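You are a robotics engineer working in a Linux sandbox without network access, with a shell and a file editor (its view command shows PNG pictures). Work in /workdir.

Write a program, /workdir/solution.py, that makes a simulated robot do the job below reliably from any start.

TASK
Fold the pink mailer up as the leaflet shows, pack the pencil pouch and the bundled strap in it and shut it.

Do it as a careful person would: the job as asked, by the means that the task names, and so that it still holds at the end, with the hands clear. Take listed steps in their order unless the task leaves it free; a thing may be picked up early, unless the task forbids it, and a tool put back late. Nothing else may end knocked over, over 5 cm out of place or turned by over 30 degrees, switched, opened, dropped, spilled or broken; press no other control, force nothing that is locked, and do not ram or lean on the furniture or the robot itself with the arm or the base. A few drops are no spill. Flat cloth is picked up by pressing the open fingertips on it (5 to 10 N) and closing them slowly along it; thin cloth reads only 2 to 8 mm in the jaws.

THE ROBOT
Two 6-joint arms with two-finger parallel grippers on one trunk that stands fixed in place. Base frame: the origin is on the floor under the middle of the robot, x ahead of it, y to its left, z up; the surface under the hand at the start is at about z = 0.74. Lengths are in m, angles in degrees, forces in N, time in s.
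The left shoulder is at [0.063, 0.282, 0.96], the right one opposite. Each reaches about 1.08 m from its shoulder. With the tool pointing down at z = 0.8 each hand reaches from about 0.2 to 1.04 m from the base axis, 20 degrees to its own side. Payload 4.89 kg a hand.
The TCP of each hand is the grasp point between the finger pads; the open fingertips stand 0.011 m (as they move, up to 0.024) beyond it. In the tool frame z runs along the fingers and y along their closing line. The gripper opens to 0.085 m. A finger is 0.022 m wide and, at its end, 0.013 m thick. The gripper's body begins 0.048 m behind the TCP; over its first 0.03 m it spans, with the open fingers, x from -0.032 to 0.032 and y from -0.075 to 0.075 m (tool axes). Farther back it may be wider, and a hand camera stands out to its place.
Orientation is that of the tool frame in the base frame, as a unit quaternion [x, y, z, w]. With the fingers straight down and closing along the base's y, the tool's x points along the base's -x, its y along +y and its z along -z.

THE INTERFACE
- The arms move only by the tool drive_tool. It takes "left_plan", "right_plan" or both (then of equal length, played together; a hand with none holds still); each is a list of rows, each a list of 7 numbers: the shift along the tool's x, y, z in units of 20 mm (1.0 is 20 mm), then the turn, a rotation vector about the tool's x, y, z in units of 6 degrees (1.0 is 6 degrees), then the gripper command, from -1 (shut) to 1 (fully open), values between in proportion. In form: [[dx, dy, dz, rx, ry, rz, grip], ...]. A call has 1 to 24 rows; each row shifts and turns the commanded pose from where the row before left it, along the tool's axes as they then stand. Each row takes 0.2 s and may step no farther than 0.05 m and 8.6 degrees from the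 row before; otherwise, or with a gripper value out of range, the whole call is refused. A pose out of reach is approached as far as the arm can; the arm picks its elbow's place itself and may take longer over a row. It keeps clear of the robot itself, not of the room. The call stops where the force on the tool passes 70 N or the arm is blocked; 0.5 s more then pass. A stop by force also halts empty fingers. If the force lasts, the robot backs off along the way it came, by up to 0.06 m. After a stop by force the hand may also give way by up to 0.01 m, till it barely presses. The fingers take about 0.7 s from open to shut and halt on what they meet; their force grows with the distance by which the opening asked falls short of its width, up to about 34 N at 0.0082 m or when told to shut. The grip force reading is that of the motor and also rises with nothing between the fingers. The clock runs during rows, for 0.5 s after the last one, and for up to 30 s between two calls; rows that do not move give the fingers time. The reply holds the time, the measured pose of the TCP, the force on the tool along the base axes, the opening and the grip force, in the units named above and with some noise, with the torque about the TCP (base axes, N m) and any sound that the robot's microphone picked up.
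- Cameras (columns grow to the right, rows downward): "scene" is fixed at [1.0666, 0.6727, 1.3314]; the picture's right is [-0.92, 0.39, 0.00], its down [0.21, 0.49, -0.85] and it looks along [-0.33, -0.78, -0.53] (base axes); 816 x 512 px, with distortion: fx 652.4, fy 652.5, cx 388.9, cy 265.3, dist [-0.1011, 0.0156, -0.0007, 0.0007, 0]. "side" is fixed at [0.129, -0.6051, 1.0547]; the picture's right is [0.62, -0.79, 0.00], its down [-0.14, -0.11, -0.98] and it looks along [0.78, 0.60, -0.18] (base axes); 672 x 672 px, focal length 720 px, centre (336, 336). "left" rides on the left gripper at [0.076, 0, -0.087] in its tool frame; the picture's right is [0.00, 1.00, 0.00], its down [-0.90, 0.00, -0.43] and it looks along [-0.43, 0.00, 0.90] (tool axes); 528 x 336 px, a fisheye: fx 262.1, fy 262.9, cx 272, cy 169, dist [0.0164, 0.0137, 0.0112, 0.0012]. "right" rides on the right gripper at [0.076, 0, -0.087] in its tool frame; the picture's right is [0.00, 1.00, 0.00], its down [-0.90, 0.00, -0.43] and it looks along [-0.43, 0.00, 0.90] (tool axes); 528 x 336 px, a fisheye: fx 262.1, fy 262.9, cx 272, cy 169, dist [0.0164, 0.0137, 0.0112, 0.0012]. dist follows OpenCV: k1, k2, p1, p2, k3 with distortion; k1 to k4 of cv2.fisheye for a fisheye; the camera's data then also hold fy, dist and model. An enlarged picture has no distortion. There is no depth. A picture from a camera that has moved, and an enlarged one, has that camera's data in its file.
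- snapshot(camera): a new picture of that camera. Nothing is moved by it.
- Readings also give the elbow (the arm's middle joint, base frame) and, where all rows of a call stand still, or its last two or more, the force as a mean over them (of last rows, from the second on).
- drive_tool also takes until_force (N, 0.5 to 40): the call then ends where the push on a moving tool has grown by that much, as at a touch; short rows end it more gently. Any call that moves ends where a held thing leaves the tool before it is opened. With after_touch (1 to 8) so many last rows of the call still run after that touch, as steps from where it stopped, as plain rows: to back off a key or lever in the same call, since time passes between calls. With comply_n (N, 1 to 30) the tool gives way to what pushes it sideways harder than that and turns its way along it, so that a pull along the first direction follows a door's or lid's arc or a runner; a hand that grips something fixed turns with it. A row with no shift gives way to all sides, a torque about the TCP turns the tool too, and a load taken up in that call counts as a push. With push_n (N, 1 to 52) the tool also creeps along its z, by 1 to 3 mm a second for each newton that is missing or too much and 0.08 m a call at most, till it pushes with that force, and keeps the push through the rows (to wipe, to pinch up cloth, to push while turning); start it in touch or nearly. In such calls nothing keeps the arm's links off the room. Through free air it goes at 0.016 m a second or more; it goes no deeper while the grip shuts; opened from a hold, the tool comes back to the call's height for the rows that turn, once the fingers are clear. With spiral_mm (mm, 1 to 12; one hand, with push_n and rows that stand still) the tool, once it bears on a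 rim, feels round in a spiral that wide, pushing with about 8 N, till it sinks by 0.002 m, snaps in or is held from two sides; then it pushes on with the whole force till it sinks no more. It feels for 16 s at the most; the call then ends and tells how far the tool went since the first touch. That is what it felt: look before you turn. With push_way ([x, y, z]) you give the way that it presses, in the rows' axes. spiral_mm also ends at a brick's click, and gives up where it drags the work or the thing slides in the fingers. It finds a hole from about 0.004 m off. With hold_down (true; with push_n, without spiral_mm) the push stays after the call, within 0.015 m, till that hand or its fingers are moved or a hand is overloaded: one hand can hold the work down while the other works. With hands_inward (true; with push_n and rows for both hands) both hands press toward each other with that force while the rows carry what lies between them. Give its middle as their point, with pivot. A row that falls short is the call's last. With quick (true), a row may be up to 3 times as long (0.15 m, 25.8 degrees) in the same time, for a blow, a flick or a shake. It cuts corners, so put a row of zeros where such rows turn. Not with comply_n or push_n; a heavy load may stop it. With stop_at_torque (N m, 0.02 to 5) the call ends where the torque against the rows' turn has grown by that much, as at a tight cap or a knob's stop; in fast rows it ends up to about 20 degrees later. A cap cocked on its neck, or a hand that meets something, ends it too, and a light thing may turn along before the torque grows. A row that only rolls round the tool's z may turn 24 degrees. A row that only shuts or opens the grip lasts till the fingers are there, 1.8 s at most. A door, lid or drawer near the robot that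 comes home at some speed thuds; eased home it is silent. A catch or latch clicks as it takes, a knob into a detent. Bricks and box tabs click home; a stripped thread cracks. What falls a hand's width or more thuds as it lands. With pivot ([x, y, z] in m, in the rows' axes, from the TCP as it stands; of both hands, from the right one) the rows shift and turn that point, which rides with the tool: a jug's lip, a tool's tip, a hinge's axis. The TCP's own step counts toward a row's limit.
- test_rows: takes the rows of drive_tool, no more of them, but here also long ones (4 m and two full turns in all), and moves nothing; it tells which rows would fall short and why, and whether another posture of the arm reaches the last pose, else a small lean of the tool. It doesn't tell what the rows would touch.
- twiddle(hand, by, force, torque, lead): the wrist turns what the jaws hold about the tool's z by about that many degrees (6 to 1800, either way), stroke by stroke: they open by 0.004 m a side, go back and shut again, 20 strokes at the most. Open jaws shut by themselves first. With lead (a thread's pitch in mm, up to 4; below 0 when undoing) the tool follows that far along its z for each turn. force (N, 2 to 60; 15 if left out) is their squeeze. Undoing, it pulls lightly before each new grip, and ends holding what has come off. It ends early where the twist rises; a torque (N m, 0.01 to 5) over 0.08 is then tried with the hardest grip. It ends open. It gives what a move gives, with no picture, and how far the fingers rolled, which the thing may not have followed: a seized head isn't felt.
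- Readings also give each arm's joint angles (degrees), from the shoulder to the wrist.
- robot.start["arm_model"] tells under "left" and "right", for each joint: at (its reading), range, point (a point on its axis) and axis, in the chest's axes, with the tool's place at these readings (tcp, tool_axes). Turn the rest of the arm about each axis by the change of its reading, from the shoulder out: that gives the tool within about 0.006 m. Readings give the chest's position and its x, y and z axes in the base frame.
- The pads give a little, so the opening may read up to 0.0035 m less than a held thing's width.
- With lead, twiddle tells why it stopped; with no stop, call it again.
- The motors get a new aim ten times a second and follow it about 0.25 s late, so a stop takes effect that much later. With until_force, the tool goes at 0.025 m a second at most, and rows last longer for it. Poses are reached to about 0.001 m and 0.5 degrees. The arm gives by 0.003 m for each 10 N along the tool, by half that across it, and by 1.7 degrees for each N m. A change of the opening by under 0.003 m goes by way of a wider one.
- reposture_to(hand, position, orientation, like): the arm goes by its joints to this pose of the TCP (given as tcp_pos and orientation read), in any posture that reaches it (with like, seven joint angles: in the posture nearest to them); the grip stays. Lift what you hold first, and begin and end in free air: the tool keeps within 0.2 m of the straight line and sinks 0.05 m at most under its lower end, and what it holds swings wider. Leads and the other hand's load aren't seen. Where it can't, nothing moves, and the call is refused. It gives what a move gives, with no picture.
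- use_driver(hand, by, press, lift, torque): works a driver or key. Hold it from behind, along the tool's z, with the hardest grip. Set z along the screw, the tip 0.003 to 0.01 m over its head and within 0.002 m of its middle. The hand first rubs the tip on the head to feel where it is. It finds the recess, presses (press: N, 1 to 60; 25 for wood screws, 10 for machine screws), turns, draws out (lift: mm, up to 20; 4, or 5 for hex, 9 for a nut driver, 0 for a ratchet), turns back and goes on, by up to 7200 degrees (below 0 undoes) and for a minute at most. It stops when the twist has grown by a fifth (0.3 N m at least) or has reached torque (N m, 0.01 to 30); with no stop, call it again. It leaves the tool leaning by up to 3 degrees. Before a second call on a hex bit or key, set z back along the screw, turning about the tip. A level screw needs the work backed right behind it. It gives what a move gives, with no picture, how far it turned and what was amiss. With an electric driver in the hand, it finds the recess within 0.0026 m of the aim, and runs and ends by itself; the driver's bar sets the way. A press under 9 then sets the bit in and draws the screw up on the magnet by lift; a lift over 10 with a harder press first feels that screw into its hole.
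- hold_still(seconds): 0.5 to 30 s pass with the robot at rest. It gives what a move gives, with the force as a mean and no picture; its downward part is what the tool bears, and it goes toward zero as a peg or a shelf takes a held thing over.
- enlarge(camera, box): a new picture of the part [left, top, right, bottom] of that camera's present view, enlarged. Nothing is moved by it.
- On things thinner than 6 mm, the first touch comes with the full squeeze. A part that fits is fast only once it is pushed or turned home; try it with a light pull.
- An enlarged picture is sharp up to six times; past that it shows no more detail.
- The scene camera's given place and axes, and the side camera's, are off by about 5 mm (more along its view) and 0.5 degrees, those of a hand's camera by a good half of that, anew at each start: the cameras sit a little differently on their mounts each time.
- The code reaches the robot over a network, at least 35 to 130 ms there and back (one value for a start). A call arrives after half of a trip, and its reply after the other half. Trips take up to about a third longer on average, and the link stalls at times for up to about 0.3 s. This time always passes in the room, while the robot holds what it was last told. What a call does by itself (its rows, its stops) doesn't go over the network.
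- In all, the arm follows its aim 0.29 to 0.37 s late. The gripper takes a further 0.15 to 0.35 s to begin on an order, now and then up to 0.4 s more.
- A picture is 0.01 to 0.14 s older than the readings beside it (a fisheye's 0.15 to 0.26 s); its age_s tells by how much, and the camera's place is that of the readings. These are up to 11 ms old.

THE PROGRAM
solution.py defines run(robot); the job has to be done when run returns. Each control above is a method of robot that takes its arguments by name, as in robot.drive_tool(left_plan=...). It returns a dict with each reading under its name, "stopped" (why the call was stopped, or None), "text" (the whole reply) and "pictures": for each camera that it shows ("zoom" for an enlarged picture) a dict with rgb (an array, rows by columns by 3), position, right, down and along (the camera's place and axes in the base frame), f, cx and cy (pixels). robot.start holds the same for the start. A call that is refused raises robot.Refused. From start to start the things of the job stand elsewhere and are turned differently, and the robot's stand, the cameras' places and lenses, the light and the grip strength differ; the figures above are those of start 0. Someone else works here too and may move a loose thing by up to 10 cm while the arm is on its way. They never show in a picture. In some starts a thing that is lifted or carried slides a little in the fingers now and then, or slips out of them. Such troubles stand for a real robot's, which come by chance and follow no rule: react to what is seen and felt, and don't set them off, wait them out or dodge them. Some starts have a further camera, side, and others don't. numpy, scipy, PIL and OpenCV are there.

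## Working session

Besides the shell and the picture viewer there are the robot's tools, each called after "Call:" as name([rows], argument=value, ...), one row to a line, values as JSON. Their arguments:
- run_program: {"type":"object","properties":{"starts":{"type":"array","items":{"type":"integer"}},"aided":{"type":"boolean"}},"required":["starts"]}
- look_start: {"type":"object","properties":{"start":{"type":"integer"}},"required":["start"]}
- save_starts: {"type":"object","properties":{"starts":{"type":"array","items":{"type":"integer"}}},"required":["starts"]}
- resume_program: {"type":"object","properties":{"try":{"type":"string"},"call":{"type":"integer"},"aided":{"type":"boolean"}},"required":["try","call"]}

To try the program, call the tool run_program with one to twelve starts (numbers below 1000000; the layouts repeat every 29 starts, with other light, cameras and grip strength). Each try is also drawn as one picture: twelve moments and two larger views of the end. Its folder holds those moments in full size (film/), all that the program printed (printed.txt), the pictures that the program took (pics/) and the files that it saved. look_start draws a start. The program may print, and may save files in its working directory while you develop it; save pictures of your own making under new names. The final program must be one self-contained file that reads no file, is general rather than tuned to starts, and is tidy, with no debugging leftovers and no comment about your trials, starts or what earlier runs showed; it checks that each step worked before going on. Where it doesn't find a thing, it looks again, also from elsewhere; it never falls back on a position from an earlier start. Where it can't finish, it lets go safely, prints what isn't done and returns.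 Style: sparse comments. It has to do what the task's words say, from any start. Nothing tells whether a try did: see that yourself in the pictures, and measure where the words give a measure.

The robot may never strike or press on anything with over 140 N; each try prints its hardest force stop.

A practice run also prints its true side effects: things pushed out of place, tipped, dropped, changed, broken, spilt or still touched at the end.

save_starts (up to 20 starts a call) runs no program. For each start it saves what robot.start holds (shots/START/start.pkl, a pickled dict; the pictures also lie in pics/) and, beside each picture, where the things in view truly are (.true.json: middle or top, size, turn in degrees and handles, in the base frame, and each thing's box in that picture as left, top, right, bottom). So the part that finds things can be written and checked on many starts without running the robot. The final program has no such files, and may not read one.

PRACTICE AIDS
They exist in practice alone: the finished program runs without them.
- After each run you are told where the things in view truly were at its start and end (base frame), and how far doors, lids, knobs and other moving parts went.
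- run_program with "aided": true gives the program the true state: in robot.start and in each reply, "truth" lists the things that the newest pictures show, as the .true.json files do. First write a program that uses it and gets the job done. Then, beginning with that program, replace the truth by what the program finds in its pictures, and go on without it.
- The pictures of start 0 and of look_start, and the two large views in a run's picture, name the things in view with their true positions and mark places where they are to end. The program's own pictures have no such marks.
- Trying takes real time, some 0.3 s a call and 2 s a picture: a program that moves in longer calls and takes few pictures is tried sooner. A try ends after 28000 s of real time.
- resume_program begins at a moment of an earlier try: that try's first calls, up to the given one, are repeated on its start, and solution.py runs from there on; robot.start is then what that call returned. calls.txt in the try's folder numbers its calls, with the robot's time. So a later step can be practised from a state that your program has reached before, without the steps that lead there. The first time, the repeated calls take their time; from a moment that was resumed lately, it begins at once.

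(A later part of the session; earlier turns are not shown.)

```bash
cd /workdir; python - <<'E'
from PIL import Image,ImageDraw
import glob
fs=sorted(glob.glob('runs/081_start432771/pics/*_[lr]*.png')); print([f.split('/')[-1][:-4] for f in fs[-32:]])
gs=sorted(glob.glob('runs/081_start825595/pics/*_[lr]*.png')); print([f.split('/')[-1][:-4] for f in gs[-13:]])
S=fs[-29:-25]+fs[-4:-2]+gs[-8:-2]
M=Image.new('RGB',(1800,2*264)); D=ImageDraw.Draw(M)
for i,f in enumerate(S):
    M.paste(Image.open(f).crop((150,0,400,220)).resize((300,264)),(i%6*300,i//6*264)); D.text((i%6*300+3,i//6*264+3),f[9:],fill=(255,255,0))
M.save('tmp/m.png')
E
sed -n '/    def recognise/,/    def require_place/p' solution.py | head -60; sed -n '/^def fit/,/^class Item/p' solution.py; grep -n "^CHOICES\|^SIDE_SHAPES\|^RANGES" -A3 solution.py | head -20
```

```text
['387_right', '397_right', '405_right', '411_left', '412_right', '419_right', '432_left', '433_right', '450_left', '451_right', '461_left', '462_right', '479_left', '480_right', '490_left', '491_right', '508_left', '509_right', '519_left', '520_right', '537_left', '538_right', '548_left', '549_right', '566_left', '567_right', '577_left', '578_right', '595_left', '596_right', '624_left', '625_right']
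['338_right', '346_right', '359_left', '360_right', '370_left', '371_right', '378_right', '391_left', '392_right', '409_left', '410_right', '440_left', '441_right']
    def recognise(self, pictures, unsure):
        """Brings the mailer's place and folds up to date, if the pictures show it."""
        wanted = [crease for name in unsure for crease in creases(name)]
        doubt = {name: 12 if name in wanted else 3 for name, angle in self.mailer.angle.items() if angle or name in wanted}
        for wide in False, True:
            mailer, frame = self.mailer, self.mailer.frame
            if wide:
                mailer = locate(mailer, pictures, (*frame.o[:2], frame.yaw), (130, 130, 50))
            mailer, share = fit(mailer, pictures, doubt)
            for name in unsure:
                mailer = refold(mailer, pictures, name)
            if unsure:
                mailer, share = fit(mailer, pictures, doubt)
            if share > .6:
                self.mailer = Mailer(mailer.frame, self.mailer.angle).folded({name: mailer.angle[name] for name in wanted})
                return True
        return False

    def watch(self, hands, *unsure):
        """Looks at the mailer with the cameras of these hands, where they are."""
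        if not any(self.recognise(self.look(*hands), unsure) for _ in range(2)):
            raise Trouble('the mailer is not to be seen')

    def inspect(self, hands, *unsure):
        """Looks at the mailer with free hands, if need be from several places."""
        for nearer in 0, 60, -50:
            self.stand_by(*hands, nearer=nearer)
            pictures = self.look(*hands)
            if self.recognise(pictures, unsure):
                return pictures
        raise Trouble('the mailer is not to be seen')

    def require_place(self, frame, within):
def fit(mailer, pictures, doubt, mounts=()):
    """Lays the silhouette on the card's edges. Doubt tells by how much each crease's angle may be off.

    Returns the mailer and the share of the silhouette that fits. The mounts that are given are adjusted too.
    """
    names, frame = list(doubt), mailer.frame
    prior = np.r_[frame.o[:2], frame.yaw, [mailer.angle[name] for name in names], np.zeros(6 * len(mounts))]
    sigma = np.r_[20, 20, 10, list(doubt.values()), ([2] * 3 + [.3] * 3) * len(mounts)]

    def build(values):
        for mount, error in zip(mounts, values[3 + len(names):].reshape(-1, 6)):
            mount[:] = error
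        return Mailer(Frame(*values[:3], frame.o[2]), {**mailer.angle, **dict(zip(names, values[3:]))})

    def depths(values, outlines):
        model = build(values)
        points = model.frame.out(model.rim()[0])
        return np.concatenate([np.sum(picture.project(points[keep]) * normal, 1) / np.sum(normal ** 2, 1)
                               for picture, (keep, _, normal) in zip(pictures, outlines)])

    values = prior.copy()
    for reach in (14, 12, 9, 6, 4, 3, 2):
        model = build(values)
        outlines = [picture.outline(model) for picture in pictures]
        edges = [picture.edges(pixels, normal, reach) for picture, (_, pixels, normal) in zip(pictures, outlines)]
        miss, found = (np.concatenate(part) for part in zip(*edges))
        here = depths(values, outlines)
        glare = np.repeat(np.eye(len(pictures)), [len(keep) for keep, _, _ in outlines], 1)
        J = np.vstack([[10 * (depths(values + d, outlines) - here) for d in .1 * np.eye(len(values))], glare]).T
        stiffness, pull = np.r_[sigma, [.3] * len(glare)] ** -2., np.r_[prior - values, np.zeros(len(glare))]
        change = np.zeros(len(pull))
        for scale in np.array([1, .5, .3, .3, .3]) * reach:
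            weighted = J.T * found / (1 + ((miss - J @ change) / scale) ** 2) ** 2
            change = np.linalg.solve(weighted @ J + np.diag(stiffness), weighted @ miss + stiffness * pull)
        values = values + change[:len(values)]
    return build(values), np.sum(found & (np.abs(miss) < 1.5)) / max(len(miss), 50)


class Item:
189:SIDE_SHAPES = [LATCHED, *grid((0, 15, 30, 45), [0, 40], [0]), *grid((45, 60, 75), [40], [70])]
190-
191-
192-def creases(name):
```

View /workdir/tmp/m.png

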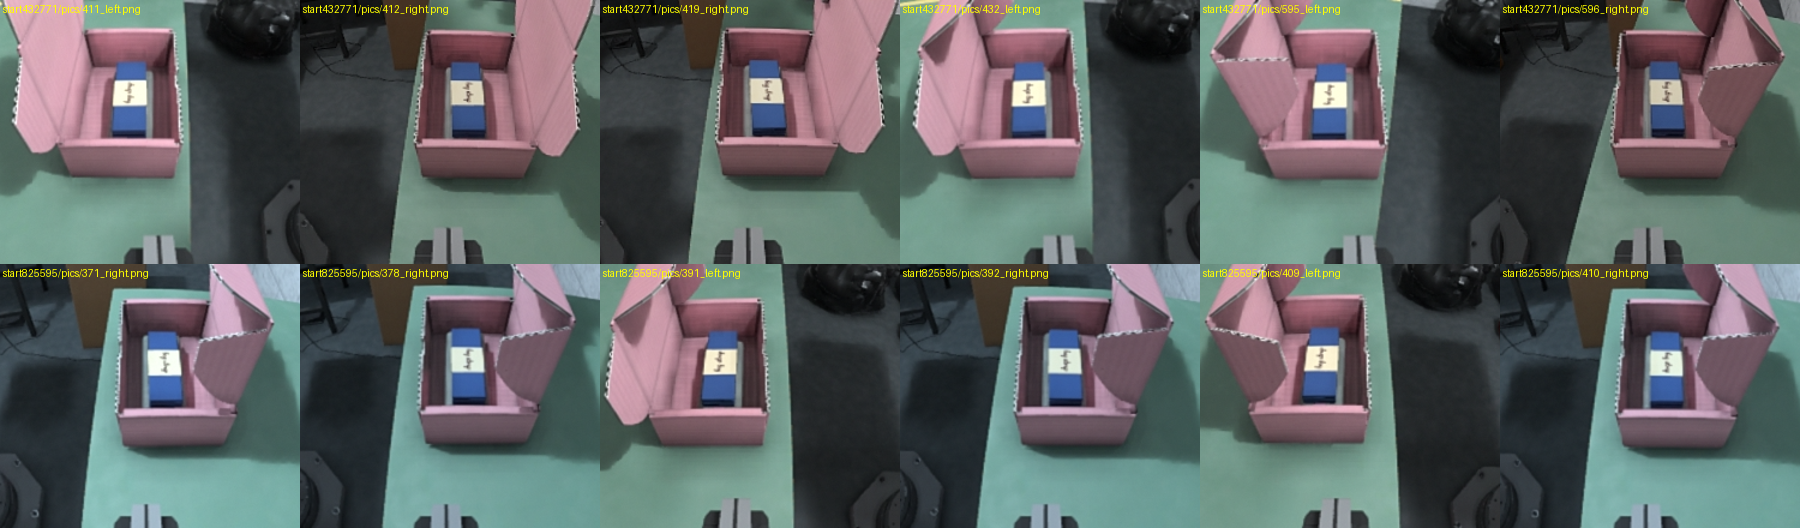

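```bash
cd /workdir; ls; ls src dev; wc -l src/*.py solution.py
```

```text
dev
pics
runs
shots
solution.py
src
start0
tmp
dev:
allk.py
build.py
casts.py
cmpfind.py
core.py
e1.py
e2.py
ends.py
faults.py
frames.py
g.sh
inbox.py
inhand.py
itemchk.py
itemring.py
itemsc.py
kin.py
lg.sh
lib0.py
lib1.py
lk.py
mock.py
mont.py
ortho.py
p.sh
reach2.py
reachtest.py
replay.py
rig.py
see.py
shots.py
st.py
sub.py
survey0.py
v1.py
wrap.py
x1.py
x2.py
x3.py

src:
1_geometry.py
2_motion.py
3_vision.py
4_hands.py
5_job.py
   236 src/1_geometry.py
   145 src/2_motion.py
   239 src/3_vision.py
   171 src/4_hands.py
   666 src/5_job.py
  1457 solution.py
  2914 total
```

```bash
cd /workdir; cat src/3_vision.py
```

```text
class Picture:
    """A picture of a hand camera. The mount is that camera's error: a shift and a turn in its own axes."""

    def __init__(self, data, mount):
        self.data, self.mount = data, mount
        self.place, self.axes = 1000 * vec(*data['position']), np.array([data[k] for k in ('right', 'down', 'along')])
        red, green, blue = cv2.split(cv2.GaussianBlur(data['rgb'].astype(np.float32), (0, 0), .7) + 5)
        self.reds, light = (red, red - green), np.max([red, green, blue], 0)
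        self.colour = np.dstack([np.log(red / green).clip(-.35, .3), np.log(blue / green).clip(-.45, .45)])
        light /= np.percentile(light, 85)
        self.lit = light > np.where(blue > 1.35 * green, .2, .42)
        self.card = self.lit & (self.colour[..., 1] > -.17) & (red < 2 * green) & ((red > 1.04 * green) | (red > 250))
        self.green = (light > .25) & (self.colour[..., 0] < -.11) & (self.colour[..., 1] < .35 * self.colour[..., 0] + .03)
        self.colour[self.lit & ~self.card, 0] = self.colour[self.lit & ~self.card, 0].clip(None, .04)

    def project(self, points, mount=None):
        mount, data = self.mount if mount is None else mount, self.data
        d = ((points - self.place) @ self.axes.T - mount[:3]) @ cv2.Rodrigues(np.radians(mount[3:]))[0]
        radius = np.hypot(d[..., 0], d[..., 1]) + 1e-9
        angle = np.arctan2(radius, d[..., 2]).clip(None, 1.5)
        scale = angle * np.polyval([*data['dist'][::-1], 1], angle ** 2) / radius
        return d[..., :2] * scale[..., None] * (data['f'], data['fy']) + (data['cx'], data['cy'])

    @staticmethod
    def read(image, pixels):
        """The image at the nearest pixels; zero outside it."""
        u, v = np.moveaxis(np.rint(pixels).astype(int), -1, 0)
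        inside = (u >= 0) & (u < image.shape[1]) & (v >= 0) & (v < image.shape[0])
        values = image[v * inside, u * inside]
        values[~inside] = 0
        return values

    def match(self, points, colours, places, z):
        """For each place, how well the picture's colours at the points go with the given ones."""
        scores = []
        for some in np.array_split(places, len(places) * len(points) // 300000 + 1):
            pixels = self.project(placed(points, some, z))
            weight = self.read(self.lit | self.green, pixels)[..., None]
            count = weight.sum(1, keepdims=True) + 1e-6
            seen, wanted = (weight * (c - (weight * c).sum(1, keepdims=True) / count)
                            for c in (self.read(self.colour, pixels), colours))
            noise = .04 ** 2 * len(points)
            scores.append((seen * wanted).sum((1, 2)) / np.sqrt(((seen ** 2).sum((1, 2)) + noise) * spread(colours)))
        return np.concatenate(scores)

    def shape(self, pixels):
        """The mask of the mailer whose rim falls on these pixels."""
        mask = np.zeros(self.lit.shape, np.uint8)
        for name in PANELS:
            cv2.fillPoly(mask, [np.rint(16 * pixels[OWNER == name]).astype(np.int32)], 1, shift=4)
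        return mask > 0

    def likeness(self, mailer):
        mask = self.shape(self.project(mailer.frame.out(mailer.rim()[0])))
        return np.corrcoef(np.r_[mask[self.lit], 0, 1], np.r_[self.colour[self.lit, 0], 0, 0])[0, 1]

    def outline(self, mailer):
        """The rim points on the mailer's silhouette: their numbers, pixels and outward normals, longer where near."""
        points, along, outward = mailer.rim()
        face, sight = np.cross(outward, along), mailer.frame.into(self.place) - points
        facing = np.sum(face * unit(sight), 1)
        far_side = np.sum(outward * sight, 1) < 0
        middle, ahead, beyond, edge = (self.project(mailer.frame.out(points + d)) for d in (
            0, along, outward, face * (CARD / 2 * np.sign(facing) * far_side)[:, None]))
        normal = unit((ahead - middle)[:, ::-1] * (1, -1) + 1e-9)
        normal *= np.sign(np.sum(normal * (beyond - middle), 1, keepdims=True) + 1e-9)
        normal *= (300 / np.linalg.norm(sight, axis=1, keepdims=True)).clip(1, 3)
        mask = self.shape(middle)
        keep = (np.abs(facing) > .2) & self.read(mask, middle - 4 * normal) & self.read(self.lit, middle - 4 * normal)
        for by in (2.5, 5):
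            keep &= ~self.read(mask, middle + by * normal) & self.read(np.ones_like(mask), middle + by * normal)
        return np.flatnonzero(keep), edge[keep], normal[keep]

    def edges(self, pixels, normal, reach):
        """How far along each normal the card ends, and whether it does within the reach."""
        steps = np.arange(-reach - 3, reach + 3.1, .5)
        line = pixels[:, None] + steps[:, None] * normal[:, None]
        profiles = [ndimage.map_coordinates(image, line.T[::-1], order=1, mode='nearest').T for image in self.reds]
        drop = -ndimage.gaussian_filter1d(profiles, 2, order=1).min(0)
        peaks = (drop == ndimage.maximum_filter1d(drop, 3)) & (drop > 1.5) & (np.abs(steps) <= reach)
        peaks &= self.read(self.card, line - 3 * normal[:, None])
        best = np.argmax((peaks * drop / (1 + .5 * (steps / reach) ** 2))[:, 1:-1], 1) + 1
        before, peak, after = (drop[np.arange(len(best)), best + i] for i in (-1, 0, 1))
        found = peaks.any(1)
        return found * (steps[best] + .25 * (after - before) / (2 * peak - before - after).clip(1e-6)), found


def spread(colours):
    return np.sum((colours - colours.mean(0)) ** 2)


MAT, PINK, GREY, BLUE, TAN, STRIPE = np.array([(-.22, -.15), (.22, .03), (0, -.05), (-.33, .4), (.03, -.17), (.24, .13)])


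def search(pictures, rate, middle, reach, step):
    """The place (x, y, yaw) that rates best in one of the pictures, and its score."""
    step = np.array(step, float)
    places = middle + grid(*(s * np.arange(-(r // s), r // s + 1) for r, s in zip(reach, step)))
    for _ in range(4):
        scores = np.max([rate(picture, places) for picture in pictures], 0)
        best, step = places[np.argsort(-scores)[:8]], step / 2
        places = np.unique((best[:, None] + grid(*[range(-2, 3)] * 3) * step).reshape(-1, 3), axis=0)
    return best[0], scores.max()


def locate(mailer, pictures, middle, reach):
    """The mailer, folded as it is, at the place where its silhouette fits best."""
    points, _, outward = mailer.rim()
    keep = np.unique(np.concatenate([picture.outline(mailer)[0] for picture in pictures]))
    if not any(mailer.angle.values()) or len(keep) < 40:
        inside = np.linalg.norm((points + 12 * outward)[:, None] - points, axis=2).min(1) < 8
        keep = np.flatnonzero(~inside)
    keep = keep[::len(keep) // 60 + 1]
    pattern = np.vstack([points[keep] - 13 * outward[keep], points[keep] + 13 * outward[keep]])
    colours, z = np.repeat([PINK, MAT], len(keep), 0), mailer.frame.o[2]
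    place, _ = search(pictures, lambda picture, places: picture.match(pattern, colours, places, z), middle, reach, (18, 18, 8))
    return Mailer(Frame(*place, z), mailer.angle)


def refold(mailer, pictures, name):
    """The mailer with one crease, or one whole side flap, folded so that it looks most like the pictures."""
    def merit(trial):
        change = abs(trial.angle[names[0]] - mailer.angle[names[0]])
        return np.mean([picture.likeness(trial) for picture in pictures]) - 3e-5 * change

    names, shapes = creases(name), SIDE_SHAPES if name in SIDE else grid(range(0, 121, 10))
    return max([mailer] + [mailer.folded(dict(zip(names, shape))) for shape in shapes], key=merit)


def lid_fold(mailer, pictures):
    """The fold of the shut lid at which its print looks alike from both sides; failing that, the fold as known."""
    def agreement(angle):
        R, shift = mailer.folded({'lid': angle}).motion('lid')
        points = mailer.frame.out(face @ R.T + shift)
        return np.corrcoef([picture.read(ink, picture.project(points)) for picture, ink in zip(pictures, inks)])[0, 1]

    face = grid(np.arange(-66, 67, 1.5), np.arange(126, 206, 1.5), [0])
    inks = [cv2.GaussianBlur(picture.reds[0], (0, 0), 3) - picture.reds[0] for picture in pictures]
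    best = max(range(70, 101), key=agreement)
    return best if agreement(best) > .4 else mailer.angle['lid']


def fit(mailer, pictures, doubt, mounts=()):
    """Lays the silhouette on the card's edges. Doubt tells by how much each crease's angle may be off.

    Returns the mailer and the share of the silhouette that fits. The mounts that are given are adjusted too.
    """
    names, frame = list(doubt), mailer.frame
    prior = np.r_[frame.o[:2], frame.yaw, [mailer.angle[name] for name in names], np.zeros(6 * len(mounts))]
    sigma = np.r_[20, 20, 10, list(doubt.values()), ([2] * 3 + [.3] * 3) * len(mounts)]

    def build(values):
        for mount, error in zip(mounts, values[3 + len(names):].reshape(-1, 6)):
            mount[:] = error
        return Mailer(Frame(*values[:3], frame.o[2]), {**mailer.angle, **dict(zip(names, values[3:]))})

    def depths(values, outlines):
        model = build(values)
        points = model.frame.out(model.rim()[0])
        return np.concatenate([np.sum(picture.project(points[keep]) * normal, 1) / np.sum(normal ** 2, 1)
                               for picture, (keep, _, normal) in zip(pictures, outlines)])

    values = prior.copy()
    for reach in (14, 12, 9, 6, 4, 3, 2):
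        model = build(values)
        outlines = [picture.outline(model) for picture in pictures]
        edges = [picture.edges(pixels, normal, reach) for picture, (_, pixels, normal) in zip(pictures, outlines)]
        miss, found = (np.concatenate(part) for part in zip(*edges))
        here = depths(values, outlines)
        glare = np.repeat(np.eye(len(pictures)), [len(keep) for keep, _, _ in outlines], 1)
        J = np.vstack([[10 * (depths(values + d, outlines) - here) for d in .1 * np.eye(len(values))], glare]).T
        stiffness, pull = np.r_[sigma, [.3] * len(glare)] ** -2., np.r_[prior - values, np.zeros(len(glare))]
        change = np.zeros(len(pull))
        for scale in np.array([1, .5, .3, .3, .3]) * reach:
            weighted = J.T * found / (1 + ((miss - J @ change) / scale) ** 2) ** 2
            change = np.linalg.solve(weighted @ J + np.diag(stiffness), weighted @ miss + stiffness * pull)
        values = values + change[:len(values)]
    return build(values), np.sum(found & (np.abs(miss) < 1.5)) / max(len(miss), 50)


class Item:
    """A thing to pack, known by its colour and that of a mark on its top."""

    def __init__(self, name, size, body, mark, mark_size):
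        self.name, (self.length, self.width, self.height) = name, size
        self.body, self.mark, self.mark_size = body, mark, vec(*mark_size)
        self.frame = None

    def footprint(self):
        return self.frame.out(grid(np.linspace(-.5, .5, 12) * self.length, np.linspace(-.5, .5, 5) * self.width, [0]))

    def pattern(self, columns, rows, ground):
        half = vec(self.length, self.width) / 2
        flat = grid(np.linspace(-1, 1, columns), np.linspace(-1, 1, rows)) * (half + 8)
        on, marked = (np.all(np.abs(flat) < size, 1, keepdims=True) for size in (half, self.mark_size / 2))
        heights = np.where(marked, self.height, self.height * .6)
        return np.c_[flat, heights], np.where(marked, self.mark, np.where(on, self.body, ground))

    def rating(self, columns, rows, ground, z):
        """Rates places by the item's pattern. The leaflet's drawings have like colours, but no mat round them."""
        def rate(picture, places):
            green = picture.read(picture.green, picture.project(placed(around, places, z))).mean(1) if ground is MAT else 1
            return picture.match(*pattern, places, z) * np.clip(green / .6, .75, 1)

        pattern, around = self.pattern(columns, rows, ground), grid(np.linspace(-1, 1, 9), np.linspace(-1, 1, 5), [0])
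        around = around[np.abs(around).max(1) == 1] * (self.length / 2 + 18, self.width / 2 + 18, 0)
        return rate

    def find(self, pictures, middle, reach, z=BENCH, ground=MAT):
        """The frame under the item, or None."""
        place, _ = search(pictures, self.rating(8, 5, ground, z), (*middle[:2], 0), (reach, reach, 90), (10, 10, 15))
        place, score = search(pictures, self.rating(30, 15, ground, z), place, (9, 9, 9), (3, 3, 3))
        return Frame(*place, z) if score > (.6 if ground is MAT else .5) else None

    def slid(self, picture, frame):
        """How far the item lies from the frame along its length, going by its end toward the frame's X."""
        points, colours = self.pattern(60, 15, MAT)
        end, shifts = points[:, 0] > self.length / 2 - 20, np.arange(-35, 36)
        places = np.array([(*frame.out(shift * ACROSS)[:2], frame.yaw) for shift in shifts])
        return shifts[np.argmax(picture.match(points[end], colours[end], places, frame.o[2]))]


def find_bench(pictures, mailer):
    """The frame at the front left corner of the green mat under the mailer, or None."""
    xs, ys = np.arange(250, 1250, 4), np.arange(-700, 700, 4)
    cells = grid(xs, ys, [BENCH])
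    green = np.zeros(len(cells), bool)
    for picture in pictures:
        green |= picture.read(picture.green & picture.lit, picture.project(cells))
    patches = ndimage.label(ndimage.binary_opening(green.reshape(len(xs), -1), iterations=2))[0].ravel()
    beside = spatial.KDTree(mailer.frame.out(mailer.rim()[0])).query(cells)[0] < 12
    mat = cells[np.isin(patches, np.flatnonzero(np.bincount(patches[beside])[1:] > 15) + 1)]
    if len(mat) < 2000:
        return None
    frame = min((Frame(0, 0, mailer.frame.yaw + by) for by in range(-45, 45)),
                key=lambda frame: np.ptp(frame.into(mat)[:, :2], axis=0).prod())
    return Frame(*frame.out(frame.into(mat).min(0))[:2], frame.yaw)
```

```bash
cd /workdir; cat src/4_hands.py
```

```text
class Hands(Arms):
    """Moves and looks in the frame of the mailer."""

    def __init__(self, robot):
        super().__init__(robot)
        self.mailer = Mailer(Frame(0, 0, 0))
        self.mount = {hand: np.zeros(6) for hand in SIDE}

    def at(self, hand):
        return self.mailer.frame.into(self.aim[hand])

    def stands(self, hand):
        return self.mailer.frame.into(self.pose(hand))

    def reaches(self, hand, *poses):
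        return self.linkage[hand].reaches(*map(self.mailer.frame.out, poses))

    def clearance(self, *poses):
        """The least distance between the hand and the mailer on the way through the poses."""
        rim, parts = self.mailer.rim()[0], vec(((0, 0, -5), (13, 62, 29)), ((0, 0, -65), (19, 75, 30)),
                                               ((21, 0, -102), (76, 18, 18)), ((0, 0, -150), (40, 40, 55)))
        stops = [(a.p + t * (b.p - a.p), (a, b)[round(t)].R) for a, b in zip(poses, poses[1:]) for t in np.linspace(0, 1, 8)]
        return min(np.linalg.norm((np.abs((rim - p) @ R - middle) - half).clip(0), axis=1).min()
                   for p, R in stops for middle, half in parts)

    def both(self, paths, slack=20, **options):
        paths = {hand: [self.mailer.frame.out(pose) for pose in path] for hand, path in paths.items()}
        for _ in range(4):
            stopped = self.move(paths, **options)
            if 'left the tool' not in str(stopped) or 'push_n' in options:
                break
            hand, path = next(iter(paths.items()))
            done = min(np.argmin([np.linalg.norm(pose.p - self.aim[hand].p) for pose in path]) + 1, len(path) - 1)
            paths = {hand: path[done:] for hand, path in paths.items()}
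        if 'until_force' in options or 'push_n' in options:
            return stopped
        for hand, path in paths.items():
            if stopped or np.linalg.norm(self.pose(hand).p - path[-1].p) > slack:
                raise Trouble('the %s hand did not get to its place' % hand)

    def go(self, hand, *path, **options):
        return self.both({hand: path}, **options)

    def grip(self, hand, gap):
        self.go(hand, self.at(hand).jaws(gap))

    def push(self, hand, newtons, way, *path, **options):
        """Pushes that way along the path, or on the spot, and goes on pushing."""
        way = [float(v) for v in self.at(hand).R.T @ way]
        self.go(hand, *(path or [self.at(hand)] * 5), push_n=newtons, push_way=way, hold_down=True, **options)

    def lift(self, hand, by):
        self.rebase(hand)
        self.go(hand, self.at(hand).shifted(UP * by))

    def route(self, hand, goal, height):
        """The way to above the goal, with the fingertips at least so high."""
        frame, start = self.mailer.frame, self.linkage[hand].drawn_in(self.aim[hand].raised(BENCH + height))
        return [frame.into(pose) for pose in (start, *self.across(hand, start, frame.out(goal.raised(height))))]

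    def travel(self, goals, height, *then):
        routes = {hand: self.route(hand, goal, height) + list(then) for hand, goal in goals.items()}
        longest = max(map(len, routes.values()))
        self.both({hand: route + route[-1:] * (longest - len(route)) for hand, route in routes.items()})

    def approach(self, hand, pose, by, height):
        """Comes to the pose along the fingers."""
        self.travel({hand: pose.back(by)}, height, pose.back(by))
        if self.go(hand, pose, until_force=8) and np.linalg.norm(self.stands(hand).p - pose.p) > 7:
            raise Trouble('the %s hand has met something' % hand)

    def resisted(self, hand, newtons):
        return np.linalg.norm(self.force(hand)) > newtons

    def pin(self, hand, pose, newtons, height):
        self.travel({hand: pose}, height, pose.shifted(8 * UP))
        if not self.go(hand, pose.shifted(-6 * UP), until_force=3, step=3):
            raise Trouble('the %s hand found nothing to hold down' % hand)
        self.push(hand, newtons, -UP)

    def sink(self, hand, by):
        """Presses what the hand holds down by that much, then takes the load off."""
        depth = self.stands(hand).p[2] - by
        for _ in range(14):
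            left = self.stands(hand).p[2] - depth
            if left < .7 or self.resisted(hand, 34):
                break
            self.go(hand, self.at(hand).shifted(-UP * np.clip(left, 1, 3)), step=3)
        self.go(hand, self.at(hand).shifted(.35 * self.force(hand) @ self.mailer.frame.R))

    def pinch(self, hand, pose, thickness):
        self.go(hand, pose, step=3)
        self.go(hand, pose)
        self.feel(hand, thickness)

    def feel(self, hand, thickness):
        if not thickness - 2.2 - .04 * thickness < self.gap(hand) < thickness + 4:
            raise Trouble('the %s hand does not hold what it should' % hand)

    def holds_card(self, hand):
        return 1.5 < self.gap(hand) < 7

    def release(self, hand, gap, by):
        self.grip(hand, gap)
        self.go(hand, self.at(hand).back(by))

    def stand_by(self, *hands, nearer=0, height=150):
        """The hands go to their own sides, from where their cameras see the mailer."""
        yaw = self.mailer.frame.yaw
        poses = {hand: Pose.of_tip(vec(SIDE[hand] * (220 - nearer), -30 - nearer, 170), from_side(hand, 50)) for hand in hands}
        self.travel({hand: pose.turned(0 * UP, UP, np.clip(yaw, -110, -70) - yaw) for hand, pose in poses.items()}, height)

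    def let_go(self):
        """Each hand puts down what it carries, opens a little, draws back and rises."""
        for hand in sorted(SIDE, key=lambda hand: -self.pose(hand).p[2]):
            if self.gap(hand) > max(30, self.aim[hand].gap + 8) and not self.resisted(hand, 4):
                self.move({hand: [self.aim[hand].shifted(UP * (BENCH - self.aim[hand].tip()[2]))]}, until_force=4)
            self.rebase(hand, min(FULL, self.gap(hand) + 25))
            here = self.aim[hand]
            clear = here.back(60 if here.tip()[2] < BENCH + 230 else 0)
            for pose in here, clear, self.linkage[hand].drawn_in(clear.raised(BENCH + 250)):
                self.move({hand: [pose]})

    def look(self, *hands):
        self.wait()
        return [Picture(self.robot.snapshot(camera=hand)['pictures'][hand], self.mount[hand]) for hand in hands]

    def expect(self, angles):
        self.mailer = self.mailer.folded(angles)

    def recognise(self, pictures, unsure):
        """Brings the mailer's place and folds up to date, if the pictures show it."""
        wanted = [crease for name in unsure for crease in creases(name)]
        doubt = {name: 12 if name in wanted else 3 for name, angle in self.mailer.angle.items() if angle or name in wanted}
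        for wide in False, True:
            mailer, frame = self.mailer, self.mailer.frame
            if wide:
                mailer = locate(mailer, pictures, (*frame.o[:2], frame.yaw), (130, 130, 50))
            mailer, share = fit(mailer, pictures, doubt)
            for name in unsure:
                mailer = refold(mailer, pictures, name)
            if unsure:
                mailer, share = fit(mailer, pictures, doubt)
            if share > .6:
                self.mailer = Mailer(mailer.frame, self.mailer.angle).folded({name: mailer.angle[name] for name in wanted})
                return True
        return False

    def watch(self, hands, *unsure):
        """Looks at the mailer with the cameras of these hands, where they are."""
        if not any(self.recognise(self.look(*hands), unsure) for _ in range(2)):
            raise Trouble('the mailer is not to be seen')

    def inspect(self, hands, *unsure):
        """Looks at the mailer with free hands, if need be from several places."""
        for nearer in 0, 60, -50:
            self.stand_by(*hands, nearer=nearer)
            pictures = self.look(*hands)
            if self.recognise(pictures, unsure):
                return pictures
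        raise Trouble('the mailer is not to be seen')

    def require_place(self, frame, within):
        if self.mailer.frame.apart(frame) > within:
            raise Trouble('the mailer has slipped')

    def require(self, name, least):
        if self.mailer.angle[name] < least:
            raise Trouble('the %s panel is folded by only %.0f degrees' % (name, self.mailer.angle[name]))
```

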